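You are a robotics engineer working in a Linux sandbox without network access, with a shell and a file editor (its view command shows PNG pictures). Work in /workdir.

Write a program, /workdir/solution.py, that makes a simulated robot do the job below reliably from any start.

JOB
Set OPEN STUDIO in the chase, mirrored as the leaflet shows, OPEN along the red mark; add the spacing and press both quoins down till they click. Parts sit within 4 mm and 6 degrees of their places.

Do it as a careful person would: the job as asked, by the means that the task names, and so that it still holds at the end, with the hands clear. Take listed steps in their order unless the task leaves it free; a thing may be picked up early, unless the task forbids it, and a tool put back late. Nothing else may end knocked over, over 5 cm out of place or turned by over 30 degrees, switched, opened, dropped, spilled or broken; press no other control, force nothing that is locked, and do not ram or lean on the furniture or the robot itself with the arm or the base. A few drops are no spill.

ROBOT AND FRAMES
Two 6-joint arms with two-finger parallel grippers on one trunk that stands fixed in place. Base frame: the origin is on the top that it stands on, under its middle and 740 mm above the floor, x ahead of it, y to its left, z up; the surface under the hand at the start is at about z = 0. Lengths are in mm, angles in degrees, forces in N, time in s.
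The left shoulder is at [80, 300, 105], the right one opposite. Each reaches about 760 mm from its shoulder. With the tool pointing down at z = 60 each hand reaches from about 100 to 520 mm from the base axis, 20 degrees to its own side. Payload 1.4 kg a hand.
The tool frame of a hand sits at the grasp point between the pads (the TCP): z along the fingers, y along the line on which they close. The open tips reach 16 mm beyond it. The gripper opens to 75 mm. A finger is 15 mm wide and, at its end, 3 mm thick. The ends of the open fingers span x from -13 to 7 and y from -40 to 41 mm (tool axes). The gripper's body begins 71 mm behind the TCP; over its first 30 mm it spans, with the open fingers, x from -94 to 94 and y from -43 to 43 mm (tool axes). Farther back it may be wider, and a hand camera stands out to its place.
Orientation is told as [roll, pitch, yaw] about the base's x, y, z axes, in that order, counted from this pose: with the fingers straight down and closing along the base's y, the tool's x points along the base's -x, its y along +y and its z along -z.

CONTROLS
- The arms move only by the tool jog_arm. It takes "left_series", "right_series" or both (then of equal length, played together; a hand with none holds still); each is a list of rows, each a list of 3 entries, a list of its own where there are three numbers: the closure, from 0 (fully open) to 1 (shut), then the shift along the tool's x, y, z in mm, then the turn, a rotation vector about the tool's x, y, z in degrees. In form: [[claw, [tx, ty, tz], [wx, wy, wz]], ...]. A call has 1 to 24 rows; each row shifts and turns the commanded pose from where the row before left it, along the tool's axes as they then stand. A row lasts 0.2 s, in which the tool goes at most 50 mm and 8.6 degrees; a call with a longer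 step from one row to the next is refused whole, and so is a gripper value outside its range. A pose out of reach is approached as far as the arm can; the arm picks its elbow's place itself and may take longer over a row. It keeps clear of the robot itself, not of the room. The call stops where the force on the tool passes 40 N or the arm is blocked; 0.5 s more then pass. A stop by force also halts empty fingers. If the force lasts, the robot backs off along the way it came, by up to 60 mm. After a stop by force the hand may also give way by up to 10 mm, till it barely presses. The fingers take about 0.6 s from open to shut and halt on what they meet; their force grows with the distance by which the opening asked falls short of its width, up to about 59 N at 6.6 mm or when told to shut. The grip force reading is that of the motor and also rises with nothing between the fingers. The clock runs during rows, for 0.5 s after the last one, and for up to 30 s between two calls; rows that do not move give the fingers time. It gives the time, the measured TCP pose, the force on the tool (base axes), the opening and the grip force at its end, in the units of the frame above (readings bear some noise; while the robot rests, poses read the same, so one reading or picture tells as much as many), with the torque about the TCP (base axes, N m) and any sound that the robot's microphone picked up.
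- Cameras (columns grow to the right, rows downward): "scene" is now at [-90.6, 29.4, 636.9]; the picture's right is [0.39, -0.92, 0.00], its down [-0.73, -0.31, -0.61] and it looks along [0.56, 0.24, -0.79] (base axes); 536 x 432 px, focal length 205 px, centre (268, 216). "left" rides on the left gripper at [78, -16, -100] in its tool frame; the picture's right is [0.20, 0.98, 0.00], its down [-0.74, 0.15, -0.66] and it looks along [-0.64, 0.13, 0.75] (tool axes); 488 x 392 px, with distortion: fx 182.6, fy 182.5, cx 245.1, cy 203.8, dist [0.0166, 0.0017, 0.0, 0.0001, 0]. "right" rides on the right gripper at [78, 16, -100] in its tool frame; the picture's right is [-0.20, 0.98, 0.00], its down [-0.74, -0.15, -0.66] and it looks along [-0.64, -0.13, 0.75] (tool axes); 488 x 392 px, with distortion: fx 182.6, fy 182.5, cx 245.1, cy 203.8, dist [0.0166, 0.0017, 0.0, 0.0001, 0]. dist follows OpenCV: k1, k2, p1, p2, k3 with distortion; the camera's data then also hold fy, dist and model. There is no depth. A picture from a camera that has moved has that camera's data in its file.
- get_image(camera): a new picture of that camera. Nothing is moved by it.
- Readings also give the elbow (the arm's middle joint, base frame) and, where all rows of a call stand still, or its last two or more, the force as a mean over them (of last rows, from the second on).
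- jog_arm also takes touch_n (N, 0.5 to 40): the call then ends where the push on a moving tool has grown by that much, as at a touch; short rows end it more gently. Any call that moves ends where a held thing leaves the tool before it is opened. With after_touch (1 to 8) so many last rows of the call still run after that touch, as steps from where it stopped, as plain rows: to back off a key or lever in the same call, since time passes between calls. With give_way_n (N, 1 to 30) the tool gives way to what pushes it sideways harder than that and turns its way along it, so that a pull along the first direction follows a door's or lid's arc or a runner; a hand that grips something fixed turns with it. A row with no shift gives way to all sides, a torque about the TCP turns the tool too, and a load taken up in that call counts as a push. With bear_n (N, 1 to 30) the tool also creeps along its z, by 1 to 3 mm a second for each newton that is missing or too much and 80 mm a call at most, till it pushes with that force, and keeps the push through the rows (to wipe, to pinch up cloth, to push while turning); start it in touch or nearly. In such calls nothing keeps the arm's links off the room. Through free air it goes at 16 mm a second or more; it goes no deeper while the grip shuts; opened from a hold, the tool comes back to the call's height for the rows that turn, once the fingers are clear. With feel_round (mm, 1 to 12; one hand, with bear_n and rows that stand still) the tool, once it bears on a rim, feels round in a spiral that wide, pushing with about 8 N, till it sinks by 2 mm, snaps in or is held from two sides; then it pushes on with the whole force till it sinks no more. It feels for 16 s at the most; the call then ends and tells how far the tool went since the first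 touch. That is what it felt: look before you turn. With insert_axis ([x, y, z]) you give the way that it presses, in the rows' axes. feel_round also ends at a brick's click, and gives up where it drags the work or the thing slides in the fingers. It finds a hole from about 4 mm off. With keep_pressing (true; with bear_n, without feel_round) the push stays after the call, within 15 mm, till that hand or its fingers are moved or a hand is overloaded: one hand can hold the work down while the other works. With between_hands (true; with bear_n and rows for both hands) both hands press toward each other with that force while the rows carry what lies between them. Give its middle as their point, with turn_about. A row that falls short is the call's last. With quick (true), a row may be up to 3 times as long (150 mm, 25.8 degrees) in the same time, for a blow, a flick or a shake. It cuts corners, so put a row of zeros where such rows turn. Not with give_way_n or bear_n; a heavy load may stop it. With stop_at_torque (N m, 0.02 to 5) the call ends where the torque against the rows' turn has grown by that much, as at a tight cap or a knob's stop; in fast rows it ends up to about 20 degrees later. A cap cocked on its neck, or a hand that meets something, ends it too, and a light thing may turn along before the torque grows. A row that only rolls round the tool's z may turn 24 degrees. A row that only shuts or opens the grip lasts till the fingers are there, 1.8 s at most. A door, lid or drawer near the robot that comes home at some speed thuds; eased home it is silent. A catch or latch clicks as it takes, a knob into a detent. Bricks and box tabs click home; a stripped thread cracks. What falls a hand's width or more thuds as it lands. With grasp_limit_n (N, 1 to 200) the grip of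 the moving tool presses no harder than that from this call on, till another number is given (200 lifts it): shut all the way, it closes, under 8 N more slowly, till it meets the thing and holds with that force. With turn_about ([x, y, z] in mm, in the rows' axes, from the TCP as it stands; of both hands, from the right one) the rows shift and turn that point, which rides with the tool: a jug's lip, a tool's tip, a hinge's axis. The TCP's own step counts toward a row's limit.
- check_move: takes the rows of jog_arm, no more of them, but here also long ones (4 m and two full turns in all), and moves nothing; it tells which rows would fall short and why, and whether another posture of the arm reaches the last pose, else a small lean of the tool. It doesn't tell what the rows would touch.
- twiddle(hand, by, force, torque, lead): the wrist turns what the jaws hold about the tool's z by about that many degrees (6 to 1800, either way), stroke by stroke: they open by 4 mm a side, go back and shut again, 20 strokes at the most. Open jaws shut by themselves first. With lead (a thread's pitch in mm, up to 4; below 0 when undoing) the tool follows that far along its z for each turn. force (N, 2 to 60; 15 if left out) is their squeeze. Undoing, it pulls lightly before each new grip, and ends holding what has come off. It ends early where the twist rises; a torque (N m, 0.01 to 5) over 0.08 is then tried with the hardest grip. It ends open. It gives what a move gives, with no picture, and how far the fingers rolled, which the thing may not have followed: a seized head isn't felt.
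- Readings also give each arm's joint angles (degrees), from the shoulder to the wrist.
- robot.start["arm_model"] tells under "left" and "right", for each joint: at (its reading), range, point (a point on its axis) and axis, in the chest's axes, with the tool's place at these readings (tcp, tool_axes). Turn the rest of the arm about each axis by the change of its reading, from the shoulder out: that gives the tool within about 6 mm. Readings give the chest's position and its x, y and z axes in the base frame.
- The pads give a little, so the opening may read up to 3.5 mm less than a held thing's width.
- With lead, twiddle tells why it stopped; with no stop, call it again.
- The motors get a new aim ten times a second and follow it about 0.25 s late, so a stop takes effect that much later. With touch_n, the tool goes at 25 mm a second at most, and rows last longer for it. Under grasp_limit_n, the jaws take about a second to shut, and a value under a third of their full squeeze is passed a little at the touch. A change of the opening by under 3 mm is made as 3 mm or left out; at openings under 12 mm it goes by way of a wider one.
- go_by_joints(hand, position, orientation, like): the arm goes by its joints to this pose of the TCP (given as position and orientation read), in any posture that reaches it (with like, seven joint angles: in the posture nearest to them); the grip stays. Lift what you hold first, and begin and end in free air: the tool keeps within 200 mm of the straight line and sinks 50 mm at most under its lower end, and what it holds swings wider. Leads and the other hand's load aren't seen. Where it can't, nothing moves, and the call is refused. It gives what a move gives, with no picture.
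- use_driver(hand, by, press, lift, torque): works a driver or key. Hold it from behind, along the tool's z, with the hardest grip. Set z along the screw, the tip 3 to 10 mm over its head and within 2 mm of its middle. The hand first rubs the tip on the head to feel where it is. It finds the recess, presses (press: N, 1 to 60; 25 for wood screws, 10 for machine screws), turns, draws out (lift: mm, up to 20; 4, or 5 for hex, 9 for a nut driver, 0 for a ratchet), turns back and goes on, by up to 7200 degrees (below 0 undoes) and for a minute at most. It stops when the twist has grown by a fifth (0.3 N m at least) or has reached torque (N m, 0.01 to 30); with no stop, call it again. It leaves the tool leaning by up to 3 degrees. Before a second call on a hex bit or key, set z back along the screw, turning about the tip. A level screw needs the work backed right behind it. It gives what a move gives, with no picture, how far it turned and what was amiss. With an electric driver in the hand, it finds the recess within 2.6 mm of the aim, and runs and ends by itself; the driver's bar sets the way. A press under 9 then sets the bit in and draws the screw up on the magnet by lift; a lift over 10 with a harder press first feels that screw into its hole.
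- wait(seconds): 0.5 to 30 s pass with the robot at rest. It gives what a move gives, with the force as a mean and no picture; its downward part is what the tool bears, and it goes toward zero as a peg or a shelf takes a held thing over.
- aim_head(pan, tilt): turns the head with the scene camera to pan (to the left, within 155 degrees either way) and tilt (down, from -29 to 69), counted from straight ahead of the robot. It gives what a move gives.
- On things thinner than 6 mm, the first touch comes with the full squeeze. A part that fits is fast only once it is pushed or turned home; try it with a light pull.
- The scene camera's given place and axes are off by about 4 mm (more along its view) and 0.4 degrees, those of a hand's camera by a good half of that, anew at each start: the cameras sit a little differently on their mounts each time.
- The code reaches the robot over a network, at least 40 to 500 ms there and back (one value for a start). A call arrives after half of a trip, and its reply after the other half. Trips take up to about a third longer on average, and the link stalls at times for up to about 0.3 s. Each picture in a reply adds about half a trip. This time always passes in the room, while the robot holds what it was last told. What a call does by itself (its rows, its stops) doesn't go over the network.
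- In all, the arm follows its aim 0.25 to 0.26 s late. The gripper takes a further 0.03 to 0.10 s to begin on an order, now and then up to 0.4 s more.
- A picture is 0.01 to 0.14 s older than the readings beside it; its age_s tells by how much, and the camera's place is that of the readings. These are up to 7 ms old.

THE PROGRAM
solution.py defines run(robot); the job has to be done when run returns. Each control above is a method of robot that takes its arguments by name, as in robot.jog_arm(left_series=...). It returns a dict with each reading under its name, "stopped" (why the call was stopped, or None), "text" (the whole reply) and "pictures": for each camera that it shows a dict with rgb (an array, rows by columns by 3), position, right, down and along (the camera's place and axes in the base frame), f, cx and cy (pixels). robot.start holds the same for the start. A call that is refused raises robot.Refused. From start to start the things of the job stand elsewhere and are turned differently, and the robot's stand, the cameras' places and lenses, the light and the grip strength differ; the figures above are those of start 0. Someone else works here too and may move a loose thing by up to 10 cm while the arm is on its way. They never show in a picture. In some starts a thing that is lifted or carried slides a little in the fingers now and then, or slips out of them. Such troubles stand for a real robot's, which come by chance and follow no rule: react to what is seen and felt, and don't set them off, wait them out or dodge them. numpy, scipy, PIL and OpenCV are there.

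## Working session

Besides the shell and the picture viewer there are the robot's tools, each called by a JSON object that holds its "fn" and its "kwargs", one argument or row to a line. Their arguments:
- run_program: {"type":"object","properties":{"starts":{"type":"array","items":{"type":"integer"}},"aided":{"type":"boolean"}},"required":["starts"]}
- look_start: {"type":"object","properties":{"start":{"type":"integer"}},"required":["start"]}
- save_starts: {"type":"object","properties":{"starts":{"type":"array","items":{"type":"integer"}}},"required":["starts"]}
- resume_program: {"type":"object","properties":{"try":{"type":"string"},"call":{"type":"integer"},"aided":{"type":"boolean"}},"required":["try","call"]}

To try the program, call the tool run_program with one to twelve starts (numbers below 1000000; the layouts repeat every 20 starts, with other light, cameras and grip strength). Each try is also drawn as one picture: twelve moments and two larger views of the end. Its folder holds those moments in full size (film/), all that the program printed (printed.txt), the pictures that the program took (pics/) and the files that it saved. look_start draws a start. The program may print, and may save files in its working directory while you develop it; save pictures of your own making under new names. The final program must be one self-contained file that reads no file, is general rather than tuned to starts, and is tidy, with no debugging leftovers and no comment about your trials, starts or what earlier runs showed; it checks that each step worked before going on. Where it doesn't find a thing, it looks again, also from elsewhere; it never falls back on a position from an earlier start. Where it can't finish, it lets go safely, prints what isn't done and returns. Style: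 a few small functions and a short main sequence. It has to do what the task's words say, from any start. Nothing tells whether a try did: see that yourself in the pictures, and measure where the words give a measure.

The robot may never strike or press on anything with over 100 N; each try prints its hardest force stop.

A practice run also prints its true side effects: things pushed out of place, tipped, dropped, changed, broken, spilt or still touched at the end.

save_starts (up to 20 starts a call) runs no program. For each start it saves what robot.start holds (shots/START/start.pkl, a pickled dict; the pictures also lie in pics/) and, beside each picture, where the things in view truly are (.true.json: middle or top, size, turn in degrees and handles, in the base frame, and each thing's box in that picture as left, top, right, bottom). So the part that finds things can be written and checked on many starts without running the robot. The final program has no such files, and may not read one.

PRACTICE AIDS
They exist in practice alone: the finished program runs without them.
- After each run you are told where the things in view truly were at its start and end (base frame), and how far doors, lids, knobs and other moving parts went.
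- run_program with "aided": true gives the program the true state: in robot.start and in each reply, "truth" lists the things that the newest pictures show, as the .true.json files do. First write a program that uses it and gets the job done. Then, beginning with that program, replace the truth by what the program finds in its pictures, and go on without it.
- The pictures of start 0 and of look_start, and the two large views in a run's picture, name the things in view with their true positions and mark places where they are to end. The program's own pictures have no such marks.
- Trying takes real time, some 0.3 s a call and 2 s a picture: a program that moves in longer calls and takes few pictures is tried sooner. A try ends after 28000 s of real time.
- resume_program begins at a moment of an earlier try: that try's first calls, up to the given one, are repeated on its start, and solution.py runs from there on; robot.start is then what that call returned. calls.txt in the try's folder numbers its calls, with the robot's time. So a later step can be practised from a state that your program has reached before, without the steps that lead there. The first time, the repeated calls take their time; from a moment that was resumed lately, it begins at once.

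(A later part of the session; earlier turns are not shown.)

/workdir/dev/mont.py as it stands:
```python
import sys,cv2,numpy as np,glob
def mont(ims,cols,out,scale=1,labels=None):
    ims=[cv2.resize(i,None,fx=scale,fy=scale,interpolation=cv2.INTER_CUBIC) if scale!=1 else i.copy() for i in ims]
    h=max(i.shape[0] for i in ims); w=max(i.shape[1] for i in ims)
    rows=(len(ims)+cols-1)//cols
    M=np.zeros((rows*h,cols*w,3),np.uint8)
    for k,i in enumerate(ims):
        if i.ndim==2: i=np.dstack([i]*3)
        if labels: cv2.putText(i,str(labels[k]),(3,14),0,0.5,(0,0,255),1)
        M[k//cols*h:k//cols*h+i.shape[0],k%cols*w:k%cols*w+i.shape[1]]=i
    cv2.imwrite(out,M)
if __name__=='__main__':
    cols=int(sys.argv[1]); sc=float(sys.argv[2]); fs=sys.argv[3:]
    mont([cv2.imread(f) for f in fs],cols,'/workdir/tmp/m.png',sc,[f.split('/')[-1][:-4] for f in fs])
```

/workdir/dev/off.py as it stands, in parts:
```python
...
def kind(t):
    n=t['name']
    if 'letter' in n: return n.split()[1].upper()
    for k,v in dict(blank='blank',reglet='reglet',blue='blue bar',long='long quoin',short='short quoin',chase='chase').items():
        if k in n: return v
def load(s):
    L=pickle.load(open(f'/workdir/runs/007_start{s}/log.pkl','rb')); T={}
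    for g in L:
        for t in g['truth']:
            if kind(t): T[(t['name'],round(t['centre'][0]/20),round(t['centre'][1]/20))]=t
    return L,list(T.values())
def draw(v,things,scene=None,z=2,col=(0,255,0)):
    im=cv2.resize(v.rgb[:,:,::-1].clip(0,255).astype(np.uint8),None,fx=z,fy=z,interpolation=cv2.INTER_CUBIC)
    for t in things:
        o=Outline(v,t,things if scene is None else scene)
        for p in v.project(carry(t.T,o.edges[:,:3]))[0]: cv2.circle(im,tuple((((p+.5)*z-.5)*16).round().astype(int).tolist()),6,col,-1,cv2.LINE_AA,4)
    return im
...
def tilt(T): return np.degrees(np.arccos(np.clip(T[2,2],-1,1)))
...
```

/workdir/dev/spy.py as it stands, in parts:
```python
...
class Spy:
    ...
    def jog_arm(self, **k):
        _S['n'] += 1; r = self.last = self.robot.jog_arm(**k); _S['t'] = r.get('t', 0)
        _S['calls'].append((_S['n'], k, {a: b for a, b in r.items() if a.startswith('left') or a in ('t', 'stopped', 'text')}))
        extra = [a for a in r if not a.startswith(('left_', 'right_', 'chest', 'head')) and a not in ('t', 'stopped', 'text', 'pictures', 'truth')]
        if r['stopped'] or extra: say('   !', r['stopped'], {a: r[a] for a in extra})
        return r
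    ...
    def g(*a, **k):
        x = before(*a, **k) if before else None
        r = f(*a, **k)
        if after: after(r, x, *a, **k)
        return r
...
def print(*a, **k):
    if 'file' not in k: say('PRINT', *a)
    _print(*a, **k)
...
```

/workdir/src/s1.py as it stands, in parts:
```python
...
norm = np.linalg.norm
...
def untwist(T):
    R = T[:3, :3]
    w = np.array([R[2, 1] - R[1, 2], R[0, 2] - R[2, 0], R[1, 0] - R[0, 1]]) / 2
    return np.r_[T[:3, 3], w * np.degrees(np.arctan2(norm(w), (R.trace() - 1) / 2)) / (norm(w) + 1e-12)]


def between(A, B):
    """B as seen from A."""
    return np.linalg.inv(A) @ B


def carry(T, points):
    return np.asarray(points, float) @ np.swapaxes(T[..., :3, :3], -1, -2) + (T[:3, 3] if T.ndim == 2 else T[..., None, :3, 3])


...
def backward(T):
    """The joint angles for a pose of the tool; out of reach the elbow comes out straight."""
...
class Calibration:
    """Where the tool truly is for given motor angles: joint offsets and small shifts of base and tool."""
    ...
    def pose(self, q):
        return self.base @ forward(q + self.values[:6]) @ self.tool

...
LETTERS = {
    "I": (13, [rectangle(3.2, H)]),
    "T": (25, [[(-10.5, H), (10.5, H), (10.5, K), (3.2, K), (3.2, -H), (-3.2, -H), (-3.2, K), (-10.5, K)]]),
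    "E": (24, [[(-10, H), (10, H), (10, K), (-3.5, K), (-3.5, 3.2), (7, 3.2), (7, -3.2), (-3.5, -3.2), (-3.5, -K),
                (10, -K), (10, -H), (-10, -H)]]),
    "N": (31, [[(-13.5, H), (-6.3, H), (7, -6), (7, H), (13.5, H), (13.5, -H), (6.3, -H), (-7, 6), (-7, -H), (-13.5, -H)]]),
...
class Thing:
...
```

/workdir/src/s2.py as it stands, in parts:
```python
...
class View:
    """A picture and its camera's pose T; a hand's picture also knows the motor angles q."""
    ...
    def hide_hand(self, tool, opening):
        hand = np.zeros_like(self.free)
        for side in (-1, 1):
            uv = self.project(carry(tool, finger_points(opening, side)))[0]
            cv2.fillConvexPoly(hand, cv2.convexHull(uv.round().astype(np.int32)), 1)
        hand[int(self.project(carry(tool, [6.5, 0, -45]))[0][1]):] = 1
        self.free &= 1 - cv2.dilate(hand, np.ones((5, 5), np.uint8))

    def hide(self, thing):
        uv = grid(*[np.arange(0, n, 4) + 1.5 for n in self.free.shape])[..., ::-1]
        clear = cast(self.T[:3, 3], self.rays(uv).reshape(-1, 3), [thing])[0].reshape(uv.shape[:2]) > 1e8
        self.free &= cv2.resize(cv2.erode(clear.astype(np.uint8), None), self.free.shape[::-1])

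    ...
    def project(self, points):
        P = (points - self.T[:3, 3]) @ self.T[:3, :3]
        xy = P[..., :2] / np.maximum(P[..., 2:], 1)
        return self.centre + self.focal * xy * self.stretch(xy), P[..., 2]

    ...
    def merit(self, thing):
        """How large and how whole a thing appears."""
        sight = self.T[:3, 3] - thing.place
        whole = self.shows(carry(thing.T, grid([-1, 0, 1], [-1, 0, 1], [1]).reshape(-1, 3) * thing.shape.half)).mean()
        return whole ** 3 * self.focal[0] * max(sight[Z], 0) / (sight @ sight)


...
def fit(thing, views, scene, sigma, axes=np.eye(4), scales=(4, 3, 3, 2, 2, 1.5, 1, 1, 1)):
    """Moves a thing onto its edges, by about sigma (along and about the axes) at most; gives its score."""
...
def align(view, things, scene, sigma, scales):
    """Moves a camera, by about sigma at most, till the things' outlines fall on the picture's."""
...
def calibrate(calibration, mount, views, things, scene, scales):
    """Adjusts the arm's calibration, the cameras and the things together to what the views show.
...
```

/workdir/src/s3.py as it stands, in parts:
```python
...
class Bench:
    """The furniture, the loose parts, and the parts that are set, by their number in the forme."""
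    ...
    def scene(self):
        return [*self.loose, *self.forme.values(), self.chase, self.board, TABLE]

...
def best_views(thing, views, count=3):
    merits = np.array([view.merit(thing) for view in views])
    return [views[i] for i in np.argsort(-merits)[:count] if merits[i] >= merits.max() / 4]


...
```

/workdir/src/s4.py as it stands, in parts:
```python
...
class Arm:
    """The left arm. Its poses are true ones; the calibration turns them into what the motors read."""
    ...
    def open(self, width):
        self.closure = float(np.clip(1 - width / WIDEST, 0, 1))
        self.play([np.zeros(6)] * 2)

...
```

```bash
cd /workdir; cut -c1-330 runs/014_start4/log.txt | head -120
```

```text
[4 c1 r2]    ! None {"left joints allow a turn about the tool's z of": [120.0, -120.0]}
[10 c3 r7]    ! None {"left joints allow a turn about the tool's z of": [190.0, -50.0]}
[15 c5 r10]    ! None {"left joints allow a turn about the tool's z of": [120.0, -120.0]}
[17 c7 r12]    ! None {"left joints allow a turn about the tool's z of": [120.0, -120.0]}
[21 c9 r14]    ! None {"left joints allow a turn about the tool's z of": [100.0, -140.0]}
[25 c11 r17]    ! None {"left joints allow a turn about the tool's z of": [50.0, -190.0]}
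[29 c13 r21]    ! None {"left joints allow a turn about the tool's z of": [50.0, -190.0]}
[34 c14 r24]    ! None {"left joints allow a turn about the tool's z of": [10.0, -10.0]}
[39 c16 r27]    ! None {"left joints allow a turn about the tool's z of": [30.0, -210.0]}
[43 c18 r30]    ! None {"left joints allow a turn about the tool's z of": [10.0, -220.0]}
[46 c20 r32]    ! None {"left joints allow a turn about the tool's z of": [10.0, -220.0]}
[49 c22 r34]    ! None {"left joints allow a turn about the tool's z of": [30.0, -210.0]}
[55 c24 r38]    ! None {"left joints allow a turn about the tool's z of": [10.0, -240.0]}
[60 c26 r41]    ! None {"left joints allow a turn about the tool's z of": [20.0, -220.0]}
[63 c28 r43]    ! None {"left joints allow a turn about the tool's z of": [10.0, -230.0]}
[67 c30 r46]    ! None {"left joints allow a turn about the tool's z of": [20.0, -220.0]}
[70 c32 r48]    ! None {"left joints allow a turn about the tool's z of": [30.0, -200.0]}
[74 c34 r50]    ! None {"left joints allow a turn about the tool's z of": [20.0, -220.0]}
[78 c36 r53]    ! None {"left joints allow a turn about the tool's z of": [80.0, -180.0]}
[78 c37 r55] feet [  0.3   0.7   0.3  -3.3   1.    0.8 -12.7   1.9  -2.   -0.   -1.3   0.    0.2  -0.7  -2.6  -0.1  -0.2   0. ] chase [299.3 211.    9.8] y149 t0 s0.78
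[78 c37 r55] stock views [4, 6, 8, 10, 12, 15, 17, 19, 21, 23, 25, 27, 29, 31, 33, 35, 37]
[78 c37 r55]     chase [-0.4  0.1 -0.5 -0.7 -0.   0. ] [299.6 210.7   9.3] y149.2 t0.7
[78 c37 r106] candidates U [538.6 303.   20.5] y-135 t0 s0.88; T [456.4  96.9  20.5] y-16 t0 s0.86; I [636.5 317.7  20.5] y3 t0 s0.86; S [399.4 355.6  20.5] y-179 t0 s0.86; E [482.3 358.1  20.5] y49 t0 s0.85; N [246.2 -99.   20.6] y-173 t0 s0.84; O [376.    6.1  20.5] y130 t0 s0.84; P [456.6 286.2  20.5] y-115 t0 s0.83; D [491.9
[110 c38 r121]    ! None {"left joints allow a turn about the tool's z of": [80.0, -180.0]}
[115 c39 r124]    ! None {"left joints allow a turn about the tool's z of": [10.0, -240.0]}
[117 c40 r125]    ! None {"left joints allow a turn about the tool's z of": [10.0, -240.0]}
[123 c42 r129]    ! None {"left joints allow a turn about the tool's z of": [120.0, -120.0]}
[123 c43 r133]   study blue bar [180.9  43.6  18. ] y45 t0 s0.93 -> blue bar [181.4  43.9  18.3] y45 t0 s0.93
[127 c44 r135]    ! None {"left joints allow a turn about the tool's z of": [120.0, -120.0]}
[132 c45 r137]    ! None {"left joints allow a turn about the tool's z of": [90.0, -150.0]}
[138 c47 r141]    ! None {"left joints allow a turn about the tool's z of": [220.0, -20.0]}
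[139 c48 r142]    ! None {"left joints allow a turn about the tool's z of": [220.0, -20.0]}
[139 c49 r143]   study blank [341.5 459.1   9. ] y-174 t0 s0.87 -> blank [341.1 459.6   9.1] y-174 t0 s0.80
[142 c50 r145]    ! None {"left joints allow a turn about the tool's z of": [220.0, -20.0]}
[148 c51 r148]    ! None {"left joints allow a turn about the tool's z of": [80.0, -150.0]}
[151 c52 r149]    ! None {"left joints allow a turn about the tool's z of": [30.0, -50.0]}
[157 c54 r153]    ! None {"left joints allow a turn about the tool's z of": [190.0, -50.0]}
[160 c55 r155]    ! None {"left joints allow a turn about the tool's z of": [80.0, -10.0]}
[160 c56 r156]   study blank [552.9 436.   18.1] y125 t0 s0.85 -> blank [552.7 435.8  19. ] y127 t90 s0.72
[162 c57 r157]    ! None {"left joints allow a turn about the tool's z of": [80.0, -10.0]}
[167 c58 r160]    ! None {"left joints allow a turn about the tool's z of": [230.0, -10.0]}
[173 c60 r164]    ! None {"left joints allow a turn about the tool's z of": [140.0, -100.0]}
[173 c61 r166]   study reglet [210.8  14.   18.2] y45 t0 s0.83 -> reglet [211.1  14.1  18.3] y45 t0 s0.84
[176 c62 r168]    ! None {"left joints allow a turn about the tool's z of": [140.0, -100.0]}
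[181 c63 r170]    ! None {"left joints allow a turn about the tool's z of": [210.0, -40.0]}
[188 c65 r174]    ! None {"left joints allow a turn about the tool's z of": [120.0, -130.0]}
[188 c66 r176]   study short quoin [101.4 147.7   7.9] y23 t90 s0.78 -> short quoin [101.4 148.3   8.1] y23 t90 s0.69
[191 c67 r177]    ! None {"left joints allow a turn about the tool's z of": [120.0, -130.0]}
[197 c68 r180]    ! None {"left joints allow a turn about the tool's z of": [230.0, -10.0]}
[198 c69 r181]    ! None {"left joints allow a turn about the tool's z of": [240.0, -10.0]}
[205 c71 r185]    ! None {"left joints allow a turn about the tool's z of": [150.0, -100.0]}
[205 c72 r187]   study long quoin [150.   73.8  19.5] y45 t0 s0.73 -> long quoin [150.5  74.6  19.8] y45 t0 s0.69
[205 c72 r187] stock missing {}
[205 c72 r187] SET 0 blank
[205 c72 r191]   pick blank [341.1 459.6   9.1] y-174 t0 s0.80 cost 0.8 spare 12 lean 0 pad [0. 0. 0.]
[211 c73 r193]    ! None {"left joints allow a turn about the tool's z of": [150.0, -100.0]}
[216 c74 r196]    ! None {"left joints allow a turn about the tool's z of": [100.0, -140.0]}
[218 c76 r198]    ! None {"left joints allow a turn about the tool's z of": [100.0, -140.0]}
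[219 c77 r198]    ! None {"left joints allow a turn about the tool's z of": [100.0, -140.0]}
[222 c78 r200]    ! None {"left joints allow a turn about the tool's z of": [100.0, -140.0]}
[224 c79 r201]    ! None {"left joints allow a turn about the tool's z of": [100.0, -140.0]}
[226 c80 r203]    ! None {"left joints allow a turn about the tool's z of": [100.0, -140.0]}
[226 c80 r203]   held 41.1/42 seen [-0.1 -0.2  0.   0.   0.   0.4] s0.68 miss [-0.9 -0.  -0.9  0.  -0.2 -0. ]
[230 c81 r206]    ! None {"left joints allow a turn about the tool's z of": [120.0, -130.0]}
[230 c82 r207]     chase [ 0.5 -0.3 -0.4  0.   0.1  0.1] [299.3 211.2   9. ] y149.3 t0.7
[230 c82 r207]   stop 0 after 0.0 slid [ 1.1 -0.  -1.   0.   3.1 -0. ]
[232 c83 r209]    ! None {"left joints allow a turn about the tool's z of": [120.0, -130.0]}
[233 c84 r210]    ! None {"left joints allow a turn about the tool's z of": [120.0, -130.0]}
[235 c85 r211]    ! None {"left joints allow a turn about the tool's z of": [120.0, -130.0]}
[236 c86 r213]    ! None {"left joints allow a turn about the tool's z of": [120.0, -130.0]}
[238 c87 r214]    ! None {"left joints allow a turn about the tool's z of": [120.0, -130.0]}
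[239 c88 r215]    ! None {"left joints allow a turn about the tool's z of": [120.0, -130.0]}
[240 c89 r217]    ! None {"left joints allow a turn about the tool's z of": [120.0, -130.0]}
[242 c90 r218]    ! None {"left joints allow a turn about the tool's z of": [120.0, -130.0]}
[245 c91 r220]    ! None {"left joints allow a turn about the tool's z of": [120.0, -130.0]}
[246 c92 r221]    ! None {"left joints allow a turn about the tool's z of": [120.0, -130.0]}
[246 c93 r221]     chase [ 0.6 -0.2 -0.3 -0.1 -0.  -0. ] [298.9 211.6   8.7] y149.3 t0.8
[246 c93 r221]   offset [-3.4 -8.5 -0.   0.  -0.1  0.2] s0.73
[246 c93 r221] SET 1 O
[246 c93 r222]   pick O [376.    6.1  20.5] y130 t0 s0.84 cost 2.2 spare 12 lean 10 pad [0. 0. 5.]
[249 c94 r223]    ! None {"left joints allow a turn about the tool's z of": [120.0, -130.0]}
[252 c95 r225]    ! None {"left joints allow a turn about the tool's z of": [110.0, -130.0]}
[255 c97 r227]    ! None {"left joints allow a turn about the tool's z of": [110.0, -130.0]}
[256 c98 r227]    ! None {"left joints allow a turn about the tool's z of": [110.0, -130.0]}
[257 c99 r228]    ! None {"left joints allow a turn about the tool's z of": [110.0, -130.0]}
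[260 c100 r230]    ! None {"left joints allow a turn about the tool's z of": [110.0, -130.0]}
[261 c101 r230]    ! None {"left joints allow a turn about the tool's z of": [110.0, -130.0]}
[263 c102 r232]    ! None {"left joints allow a turn about the tool's z of": [110.0, -130.0]}
[264 c103 r234]    ! None {"left joints allow a turn about the tool's z of": [110.0, -130.0]}
[264 c103 r234]   held 41.0/42 seen [-1.5  0.   0.  -0.   0.2  0.2] s0.72 miss [0.1 0.  1.1 0.  0.3 0. ]
[268 c104 r237]    ! None {"left joints allow a turn about the tool's z of": [120.0, -130.0]}
[268 c105 r238]     chase [-0.9 -0.9 -0.  -0.  -0.1  0.3] [300.2 211.9   8.7] y149.6 t0.7
[268 c105 r238]   stop 0 after 0.0 slid [-1.4 -0.2  3.  -0.1  2.  -0. ]
[271 c106 r240]    ! None {"left joints allow a turn about the tool's z of": [120.0, -130.0]}
[272 c107 r241]    ! None {"left joints allow a turn about the tool's z of": [120.0, -130.0]}
[274 c108 r242]    ! None {"left joints allow a turn about the tool's z of": [120.0, -130.0]}
[275 c109 r244]    ! None {"left joints allow a turn about the tool's z of": [120.0, -130.0]}
[277 c110 r246]    ! None {"left joints allow a turn about the tool's z of": [120.0, -130.0]}
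[278 c111 r247]    ! None {"left joints allow a turn about the tool's z of": [120.0, -130.0]}
[281 c112 r249]    ! None {"left joints allow a turn about the tool's z of": [120.0, -130.0]}
[283 c113 r250]    ! None {"left joints allow a turn about the tool's z of": [120.0, -130.0]}
[283 c114 r250]     chase [-0.2  1.   0.1  0.   0.1 -0.3] [299.9 210.9   8.8] y149.3 t0.8
[283 c114 r250]   offset [-7.9 -9.   0.   0.1  0.3  0.5] s0.83
[283 c114 r250] SET 2 P
[283 c114 r251]   pick P [456.6 286.2  20.5] y-115 t0 s0.83 cost 1.2 spare 12 lean 10 pad [ 0.   0.  -1.2]
[285 c115 r252]    ! None {"left joints allow a turn about the tool's z of": [120.0, -130.0]}
[290 c116 r254]    ! None {"left joints allow a turn about the tool's z of": [190.0, -50.0]}
[292 c118 r256]    ! None {"left joints allow a turn about the tool's z of": [190.0, -50.0]}
[293 c119 r257]    ! None {"left joints allow a turn about the tool's z of": [190.0, -50.0]}
[294 c120 r258]    ! None {"left joints allow a turn about the tool's z of": [190.0, -50.0]}
[296 c121 r258]    ! None {"left joints allow a turn about the tool's z of": [190.0, -50.0]}
[299 c122 r260]    ! None {"left joints allow a turn about the tool's z of": [190.0, -50.0]}
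[300 c123 r261]    ! None {"left joints allow a turn about the tool's z of": [190.0, -50.0]}
[301 c124 r262]    ! None {"left joints allow a turn about the tool's z of": [190.0, -50.0]}
[302 c125 r262]    ! None {"left joints allow a turn about the tool's z of": [190.0, -50.0]}
[304 c126 r264]    ! None {"left joints allow a turn about the tool's z of": [190.0, -50.0]}
[305 c127 r265]    ! None {"left joints allow a turn about the tool's z of": [190.0, -50.0]}
[305 c127 r265]   held 41.1/42 seen [-3.2 -0.9  0.1  0.1 -0.1  0.4] s0.74 miss [ 0.2  0.   0.4 -0.   0.2  0. ]
[310 c128 r270]    ! None {"left joints allow a turn about the tool's z of": [120.0, -130.0]}
[310 c129 r271]     chase [-0.2  0.3 -0.  -0.   0.3 -0.3] [299.9 210.6   8.7] y149.1 t1.0
```

```bash
cd /workdir; sed -i "s/'left_', 'right_', 'chest', 'head'/'left_', 'right_', 'chest', 'head', 'left joints allow'/" dev/spy.py; grep -v "None {\"left joints allow a turn about the tool's z of\": \[[^]]*\]}$" runs/014_start4/log.txt | sed -n '29,140p' | cut -c1-260
```

```text
[310 c129 r271]     chase [-0.2  0.3 -0.  -0.   0.3 -0.3] [299.9 210.6   8.7] y149.1 t1.0
[310 c129 r271]   stop 0 after 0.0 slid [-2.1 -0.2  0.5 -0.1  2.2 -0. ]
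[323 c138 r282]    move calls 5 [-0.6 -0.1  0.2 -0.  -0.2 -0.1]
[333 c144 r291]     chase [ 0.4 -0.9  0.2  0.  -0.2  0.3] [300.  211.6   8.9] y149.4 t0.8
[333 c144 r292]   offset [-8.1 -7.9  0.   0.1  0.1 -0.1] s0.78
[333 c144 r292] SET 3 E
[333 c144 r295]   pick E [482.3 358.1  20.5] y49 t0 s0.85 cost 6.1 spare 12 lean 10 pad [ 0.   0.  -1.2]
[353 c152 r307]   held 41.1/42 seen [ 2.4  1.3  0.  -0.1 -0.1  0.8] s0.76 miss [-0.2  0.   0.6  0.  -0.1  0. ]
[357 c154 r312]   stop 7 after 5.1 slid [ 1.1 -0.2  0.7 -0.1  1.  -0. ]
[390 c170 r336]   study E [308.  430.   11.5] y120 t0 s-1.00 -> E [308.5 426.5  11.6] y120 t0 s0.76
[390 c170 r336]   pick E [308.5 426.5  11.6] y120 t0 s0.76 cost 0.6 spare 12 lean 0 pad [ 0.   0.  -1.2]
[411 c179 r350]   held 41.1/42 seen [-0.1  0.3 -0.   0.   0.1  0.1] s0.78 miss [-1.3  0.   0.2  0.   0.1  0. ]
[415 c181 r354]     chase [ 1.8  0.7  0.3 -0.2  0.1 -0.3] [298.1 211.9   9.2] y149.1 t1.0
[415 c181 r354]   stop 0 after 0.0 slid [-0.  -0.1  0.1 -0.   0.6  0. ]
[432 c191 r369]     chase [-0.4  0.1  0.3  0.3  0.1  0. ] [298.4 211.7   9.4] y149.1 t0.9
[432 c191 r369]   offset [-7.8 -8.5  0.  -0.   0.  -0.1] s0.78
[432 c191 r369] SET 4 N
[432 c191 r370]   pick N [246.2 -99.   20.6] y-173 t0 s0.84 cost 2.4 spare 12 lean 20 pad [0. 0. 5.]
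[452 c202 r383]   held 41.1/42 seen [-2.7 -1.6  0.2 -0.   0.2  0.4] s0.78 miss [-0.2  0.   0.1  0.  -0.2  0. ]
[456 c204 r388]     chase [-0.9 -0.7 -0.7  0.1 -0.  -0.1] [299.5 211.8   8.8] y149.0 t0.8
[456 c204 r388]   stop 0 after 0.0 slid [ 0.6 -0.1  2.4 -0.  -1.   0. ]
[475 c216 r409]     chase [-0.9  0.1  0.  -0.1 -0.2  0.1] [300.3 211.3   8.8] y149.1 t0.6
[475 c216 r409]   offset [-1.7 -8.9  0.   0.1  0.2 -0.3] s0.73
[475 c216 r409] SET 5 blank
[475 c216 r412]   pick blank [552.7 435.8  19. ] y127 t90 s0.72 cost 11.9 spare 12 lean 50 pad [-6.  0.  5.]
[494 c225 r424]    move calls 6 [ 0.6 -0.1  0.5  0.1 -0.1 -0.3]
[502 c229 r431]   held 41.2/42 seen [-0.  -1.3 -1.4 -0.6  0.1 -0. ] s0.66 miss [ 0.5 -0.   0.3  0.   0.1 -0. ]
[511 c232 r442]   stop 20 after 5.4 slid [ 0.4 -0.   0.  -0.  -0.4  0. ]
[539 c246 r464]   study blank [308. 430.   9.] y-40 t0 s-1.00 -> blank [307.9 429.2  10. ] y-171 t90 s0.87
[539 c246 r467]   pick blank [307.9 429.2  10. ] y-171 t90 s0.87 cost 14.7 spare 12 lean 0 pad [0. 0. 0.]
[556 c254 r478]   held 41.0/42 seen [ 0.  -0.4 -0.3  0.2 -0.2 -0. ] s0.89 miss [ 0.9  0.  -0.6  0.   0.2  0. ]
[564 c257 r487]   stop 155 after 14.5 slid [-1.3 -0.  -0.3 -0.   4.2  0. ]
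[574 c264 r497]    move calls 5 [-0.3  0.7 -0.7 -0.1 -0.  -0.1]
[600 c275 r513]   study blank [356. 538.  10.] y140 t90 s-1.00 -> blank [355.4 536.2  10.1] y149 t90 s0.80
[600 c275 r516]   pick blank [355.4 536.2  10.1] y149 t90 s0.80 cost 10.1 spare 12 lean 40 pad [-6.  0.  5.]
[624 c287 r531]   held 40.9/42 seen [ 0.   0.9  1.3  0.  -0.1 -0. ] s0.74 miss [ 0.4  0.   1.   0.  -0.   0. ]
[638 c294 r545]   stop 4 after 5.4 slid [-2.  -0.1  1.3 -0.1  7.3  0.2]
[672 c312 r569]   study blank [308. 430.   9.] y0 t0 s-1.00 -> blank [311.6 431.    9.1] y0 t0 s0.80
[672 c312 r570]   pick blank [311.6 431.    9.1] y0 t0 s0.80 cost 1.0 spare 12 lean 0 pad [0. 0. 0.]
[684 c320 r577]    move calls 5 [-0.  -0.  -0.  -0.1 -0.   0.1]
[694 c326 r583]   held 41.1/42 seen [ 0.5  0.3  0.  -0.   0.   0.3] s0.67 miss [-0.3  0.   0.6  0.  -0.1  0. ]
[698 c328 r588]     chase [ 0.3  0.5  0.1 -0.5  0.  -0. ] [299.8 210.9   8.9] y149.1 t1.0
[698 c328 r588]   stop 1 after 0.0 slid [-0.3 -0.  -0.4  0.   2.5 -0. ]
[712 c337 r602]     chase [ 0.2  0.5  0.  -0.2 -0.1  0.1] [299.3 210.6   8.9] y149.2 t1.2
[712 c337 r602] PRINT the blank is not where it was put
[763 c363 r635] stock views [343, 345, 347, 349, 351, 353, 355, 357, 359, 361, 363]
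[763 c363 r635]     chase [ 0.8 -0.9  1.6  2.3 -0.4  0.1] [299.1 211.7  10.5] y149.2 t1.2
[763 c363 r648] candidates blank [334.  146.7  24.1] y149 t0 s0.73
[792 c369 r665]   study blank [334.  146.7  24.1] y149 t0 s0.73 -> blank [334.1 147.   24.2] y150 t0 s0.74
[792 c369 r665] stock missing {}
[792 c369 r665] SET 5 blank
[792 c369 r669]   pick blank [334.1 147.   24.2] y150 t0 s0.74 cost 6.3 spare 17 lean 10 pad [0. 0. 5.]
[803 c372 r676] PRINT the blank is not where it was
[808 c374 r678]    ! None {'left hand out of reach, approached as far as the arm can': 'row 7 (row 7: joint 4 at its end (1 is at the shoulder); short by 6.0 mm and 0.0 degrees)', "left joints allow a turn about the tool's z of": [110.0, -130.0]}
[808 c374 r678] Traceback (most recent call last):
  File "solution.py", line 1341, in run
    return work(arm, bench)
  File "solution.py", line 1327, in work
    set_part(arm, bench, number)
    ~~~~~~~~^^^^^^^^^^^^^^^^^^^^
  File "solution.py", line 1377, in g
    r = f(*a, **k)
  File "solution.py", line 1235, in set_part
    stop, grasp = bring(arm, bench, plan, pick_up(arm, bench, plan))
                                          ~~~~~~~^^^^^^^^^^^^^^^^^^
  File "solution.py", line 1377, in g
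    r = f(*a, **k)
  File "solution.py", line 1186, in pick_up
    raise Trouble("the %s is not where it was" % part.kind)
<run_path>.Trouble: the blank is not where it was

During handling of the above exception, another exception occurred:

Traceback (most recent call last):
  File "solution.py", line 1416, in run
    _run(Spy(robot))
    ~~~~^^^^^^^^^^^^
  File "solution.py", line 1345, in run
    arm.move(lifted(arm.T, 50))
    ~~~~~~~~^^^^^^^^^^^^^^^^^^^
  File "solution.py", line 1392, in _move
    n = _S['n']; r = _f(self, T, pace, within); m = untwist(between(self.T, T))
                     ~~^^^^^^^^^^^^^^^^^^^^^^^
  File "solution.py", line 884, in move
    self.follow(self.calibration.joints(line(self.T, T)), pace)
    ~~~~~~~~~~~^^^^^^^^^^^^^^^^^^^^^^^^^^^^^^^^^^^^^^^^^^^^^^^^
  File "solution.py", line 879, in follow
    self.play([untwist(between(a, b)) for a, b in zip(aims, aims[1:])] + [np.zeros(6)] * (1 + bool(ease)))
    ~~~~~~~~~^^^^^^^^^^^^^^^^^^^^^^^^^^^^^^^^^^^^^^^^^^^^^^^^^^^^^^^^^^^^^^^^^^^^^^^^^^^^^^^^^^^^^^^^^^^^^
  File "solution.py", line 867, in play
    raise Trouble("the arm stopped short: %s" % (self.reply["stopped"] or "out of reach"))
<run_path>.Trouble: the arm stopped short: out of reach

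[808 c374 r678] END
```

```bash
cd /workdir; cat >> dev/off.py <<'E'
class Run:
    """A logged try."""
    def __init__(self,name):
        d=glob.glob('/workdir/runs/%s*/log.pkl'%name)[0]; self.__dict__.update(pickle.load(open(d,'rb'))); self.by={g['call']:g for g in self.pics}
    def state(self,call):
        s=self.states[max(c for c in self.states if c<=call)]
        class R: start=self.start
        arm,bench=Arm(R),Bench(R); arm.calibration=Calibration(s['cal']); arm.mount=s['mount']
        bench.board,bench.chase,bench.leaflet=(Thing(*s[k]) for k in ('board','chase','leaflet'))
        bench.loose=[Thing(*p) for p in s['loose']]; bench.forme={n:Thing(*p) for n,p in s['forme'].items()}; bench.heap=s['heap'].astype(float); bench.clicked=s['clicked']
        return arm,bench
    def view(self,call,arm=None):
        arm=arm or self.state(10**6)[0]; g=self.by[call]; p=g['pictures']['left']; q=backward(View(p).T@np.linalg.inv(arm.given_mount))
        tool=arm.calibration.pose(q); v=View(p,tool@arm.mount,q); v.hide_hand(tool,g['opening']); v.call=call; v.tool=tool; return v
    def truth(self,call): return [t for t in self.by[call].get('truth',[]) if kind(t)]
def crop(v,place,things=(),scene=None,r=70,z=3):
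    im=draw(v,list(things),scene,z); u,w=(v.project(np.asarray(place,float))[0]*z).round().astype(int); r*=z
    return np.pad(im,((2*r,2*r),(2*r,2*r),(0,0)))[max(0,w+r):,max(0,u+r):][:2*r,:2*r]
def sheet(ims,n=3,f='tmp/m.png'):
    ims=list(ims); ims+=[0*ims[0]]*(-len(ims)%n); cv2.imwrite(f,np.vstack([np.hstack(ims[i:i+n]) for i in range(0,len(ims),n)]))
E
cat > tmp/t.py <<'E'
exec(open('/workdir/dev/off.py').read())
R=Run('014'); arm,bench=R.state(330); C=bench.chase.T
for c,n,w,m,T in R.moves:
    if 83<=c<=92 or 106<=c<=113 or 130<=c<=143 or 182<=c<=190 or 205<=c<=215:
        f=[x for x in R.calls if x[0]==c][0][2]
        print(c,n,w,'target',between(C,T)[:3,3],'miss',C[:3,:3].T@T[:3,:3]@m[:3],m[3:],'F',C[:3,:3].T@f['left_wrist_force'])
ims=[]
for c in (82,93,114,216,328,337):
    arm,bench=R.state(c); v=R.view(c); ims.append(crop(v,carry(C,(0,20,20)),r=105,z=2))
sheet(ims)
E
python tmp/t.py
```

```text
85 3 1.2 target [72.1 37.7 54.6] miss [-0.1 -0.2  0.5] [ 0.2 -0.2  0.2] F [ 0.3  0.2 -0.8]
87 2 1 target [72.3 37.8 30.6] miss [-0.4 -0.   0.6] [-0.3 -0.1 -0.2] F [-0.5 -1.  -0.7]
88 1 inf target [72.4 37.9 25.6] miss [ 0.8  0.1 -1.3] [-0.1  0.4  0.3] F [-0.8  0.3  0.4]
89 1 inf target [79.3 37.9 25.6] miss [ 5.3  0.2 -0.2] [0.  1.  0.2] F [-2.2  0.1  3. ]
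91 1 inf target [74.7 37.2 50.6] miss [-5.1 -0.2  3.6] [-0.1 -1.2 -0.1] F [ 0.3 -0.1 -0.1]
92 1 inf target [74.3 37.  85.6] miss [ 0.9 -0.4  0.1] [ 0.1 -0.2 -0.1] F [ 0.5 -0.6 -0.9]
107 2 1.2 target [42.8 37.  55.6] miss [ 0.  -0.   0.5] [0.  0.  0.2] F [-0.4  0.7  0.7]
108 1 1 target [43.  37.1 31.6] miss [-0.1 -0.3 -0.1] [ 0.1 -0.2 -0.2] F [0.3 0.8 0.1]
109 1 inf target [43.1 37.2 26.6] miss [ 0.2  0.3 -2.6] [-0.   0.  -0.1] F [-0.4  1.3  4.8]
110 1 inf target [53.4 37.2 26.7] miss [ 9.4  0.7 -1.8] [ 0.   2.  -0.1] F [-1.2 -0.5  4.9]
112 1 inf target [52.5 37.  49.9] miss [-5.3 -0.1  4.2] [-0.1 -1.2 -0.2] F [ 0.6 -0.2 -1.4]
113 1 inf target [53.  36.9 84.8] miss [-0.3 -0.2  0. ] [-0.1  0.  -0.1] F [ 0.  -0.4 -0.4]
133 4 1.2 target [10.  37.9 52.6] miss [ 0.4 -0.1 -0.9] [-0.1  0.4 -0.1] F [-0.6  0.8 -1.4]
138 5 1 target [10.2 38.1 28.6] miss [-0.6  0.1 -0.1] [-0.  -0.2 -0.1] F [ 0.6 -0.7 -0.9]
139 1 inf target [10.2 38.1 23.6] miss [ 2.1  0.  -2.9] [0.  0.6 0.2] F [-1.2 -0.8  0.8]
140 1 inf target [25.1 38.1 23.5] miss [ 9.   0.  -3.1] [0.2 2.2 0.2] F [-2.1  0.   3.9]
142 1 inf target [25.5 37.8 49.1] miss [-5.  -0.1  4.5] [-0.  -1.6 -0. ] F [ 0.1 -0.9 -1. ]
143 1 inf target [26.  37.6 84. ] miss [ 0.6  0.1 -0.4] [-0.4  0.  -0.1] F [ 0.2 -0.3 -0.6]
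183 2 1.2 target [-14.8  37.6  53.7] miss [-0.9 -0.  -0.3] [-0.1 -0.2  0.3] F [ 1.3  0.4 -0.4]
185 2 1 target [-14.6  37.8  29.7] miss [-0.1  0.   0.9] [ 0.1  0.1 -0. ] F [ 0.9 -0.7  0.8]
186 1 inf target [-14.6  37.8  24.7] miss [ 0.4  0.1 -1.9] [-0.1  0.2 -0.3] F [ 1.2 -0.2  1.8]
187 1 inf target [ 0.5 37.8 24.6] miss [ 9.8  0.3 -2.1] [ 0.1  2.  -0.3] F [-2.5 -0.4  4.9]
189 1 inf target [-2.9 37.6 48. ] miss [-4.9  0.4  4.3] [-0.1 -1.3 -0. ] F [ 0.4 -0.8 -1.1]
190 1 inf target [-3.2 37.5 83. ] miss [ 0.4 -0.6 -0.8] [-0.1 -0.3 -0. ] F [ 1.6 -0.5 -1.7]
208 4 1.2 target [-38.8  36.8  56.6] miss [-0.2  0.4  0.4] [-0.1  0.   0.2] F [ 0.7  0.9 -0.6]
210 2 1 target [-38.6  37.   32.6] miss [-0.2 -0.1  0.7] [ 0.1  0.3 -0. ] F [-0.8  0.3  0.8]
211 1 inf target [-38.5  37.   27.6] miss [ 0.2 -0.1 -1.2] [-0.  -0.2 -0. ] F [-3.6  0.5  2.9]
212 1 inf target [-23.8  37.   27.6] miss [ 4.9  0.1 -1.4] [ 0.1  0.7 -0. ] F [-2.2 -0.   1.2]
214 1 inf target [-16.6  36.7  50.4] miss [-3.  -0.   4.5] [-0.  -0.9  0. ] F [-0.6 -0.2 -0.5]
215 1 inf target [-15.   36.5  85. ] miss [-0.3  0.  -1.3] [-0.1  0.   0.1] F [-3.   0.5  0.8]
```

View /workdir/tmp/m.png

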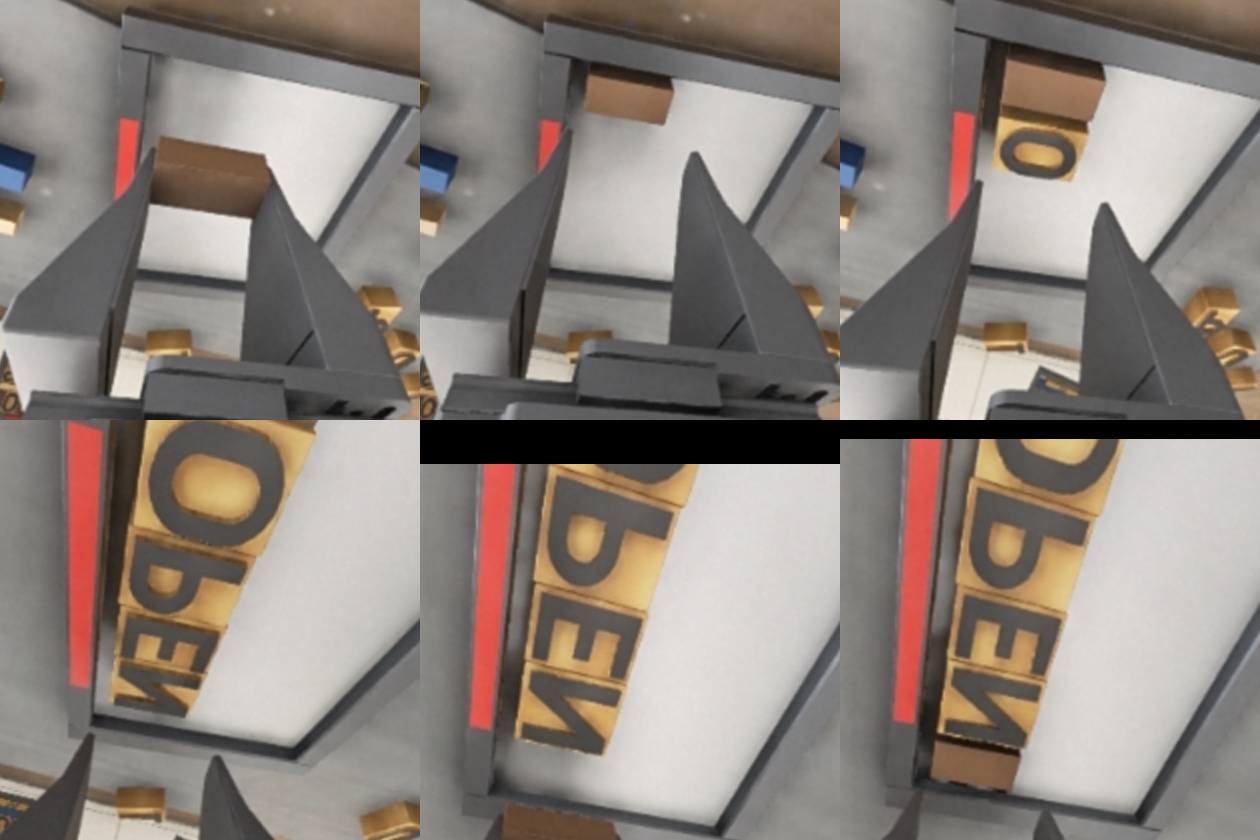

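```bash
cd /workdir; cat > tmp/t.py <<'E'
exec(open('/workdir/dev/off.py').read())
R=Run('014'); arm,bench=R.state(73)
calls=[g['call'] for g in R.pics if 'left' in g['pictures'] and g['call']<=76]
views=[R.view(c,arm) for c in calls]
ov=View(R.pics[0]['pictures']['scene']); ov.given=ov.T
for v in views: v.hide(bench.leaflet)
tr={}
for c in calls:
    for t in R.truth(c): tr[(t['name'],round(t['centre'][0]/20),round(t['centre'][1]/20))]=t
def report(tag):
    E=[]
    for p in bench.loose+[bench.chase]:
        t=min(tr.values(),key=lambda t:norm(p.place-t['centre'])); 
        if norm(p.place-t['centre'])<20: E.append(p.place-t['centre'])
    E=np.array(E); print(tag,'err mean',E[:-1].mean(0),'std',E[:-1].std(0),'chase',E[-1],'tilt %.2f'%tilt(bench.chase.T))
    out=[]
    for c in calls:
        v=R.view(c,arm); v.hide(bench.leaflet); T0=v.T; near=[p for p in bench.loose if v.merit(p)>.3]
        align(v,near+[bench.chase,bench.board],bench.scene(),(3,3,3,1,1,1),(4,3,3,2,1.5,1))
        tgt=np.array([0,-60,180.]); out.append(np.r_[carry(v.T,tgt)-carry(T0,tgt),norm(untwist(between(T0,v.T))[3:])])
    out=np.array(out); print(' view err at 190mm rms',np.sqrt((out**2).mean(0)),'norms',norm(out[:,:3],axis=1))
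report('before')
board,chase=bench.board,bench.chase
board.rest, board.sigma = board.T, (20, 20, .05, .02, .02, 3)
chase.rest, chase.sigma = chase.T, (20, 20, 1.5, 2, 2, 5)
L=[p for p in bench.loose if p.kind in LETTERS]
for p in L: p.rest,p.sigma=p.T,(5,5,.1,.2,.2,3)
t0=time.time()
for vs in (views[:17],views):
    for sc in [(3,2,2,1.5,1,1),(1.5,1,1)]: arm.calibration=calibrate(arm.calibration,arm.mount,[ov]+vs,[chase,board]+L,bench.scene(),sc)
    print(arm.calibration.values,'%.0fs'%(time.time()-t0))
    for p in bench.loose:
        if p not in L: fit(p,best_views(p,vs),bench.scene(),(4,4,.1,.2,.2,3))
    report('after')
E
python tmp/t.py
```

```text
before err mean [-1.5  1.5 -0.2] std [0.6 0.8 0.4] chase [-1.4  0.7 -7.7] tilt 0.65
 view err at 190mm rms [0.7 0.7 0.8 0.5] norms [0.8 0.4 0.7 0.6 0.7 1.9 0.8 0.6 1.7 1.7 1.1 1.9 0.8 1.1 0.1 1.4 0.4 0.5 1.6 0.9 0.9 2.7 1.3 1.4 0.8 1.8 1.2 2.1 1.4 1.5]
[  0.4   0.8   0.3  -3.4   1.    0.8 -12.6   1.8  -1.6   0.1  -1.2   0.    0.3  -0.6  -2.5  -0.1  -0.3   0. ] 2s
after err mean [-1.5  1.4 -0.2] std [0.6 0.7 0.4] chase [-1.5  0.9 -7.3] tilt 0.19
 view err at 190mm rms [0.7 0.8 0.6 0.4] norms [0.4 0.6 0.4 0.2 0.4 2.  0.8 1.  0.5 1.  0.5 1.3 0.7 1.5 0.5 1.  0.7 0.7 2.  0.8 1.  2.5 1.4 1.1 1.1 1.9 1.1 2.2 1.2 0.7]
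[  0.4   0.8   0.3  -3.5   1.    0.8 -13.    2.   -2.2   0.1  -1.    0.    0.9  -0.9  -3.9  -0.   -0.2   0. ] 6s
after err mean [-1.5  1.5 -0.2] std [0.4 0.8 0.4] chase [-1.6  1.  -7.4] tilt 0.14
 view err at 190mm rms [0.5 0.5 0.7 0.3] norms [0.5 0.8 0.8 0.4 0.4 2.9 0.6 1.2 0.5 1.1 1.1 1.5 0.4 1.2 0.6 0.9 0.6 0.7 1.1 0.6 0.4 1.2 0.6 0.6 0.5 0.9 0.7 1.1 0.5 0.5]
```

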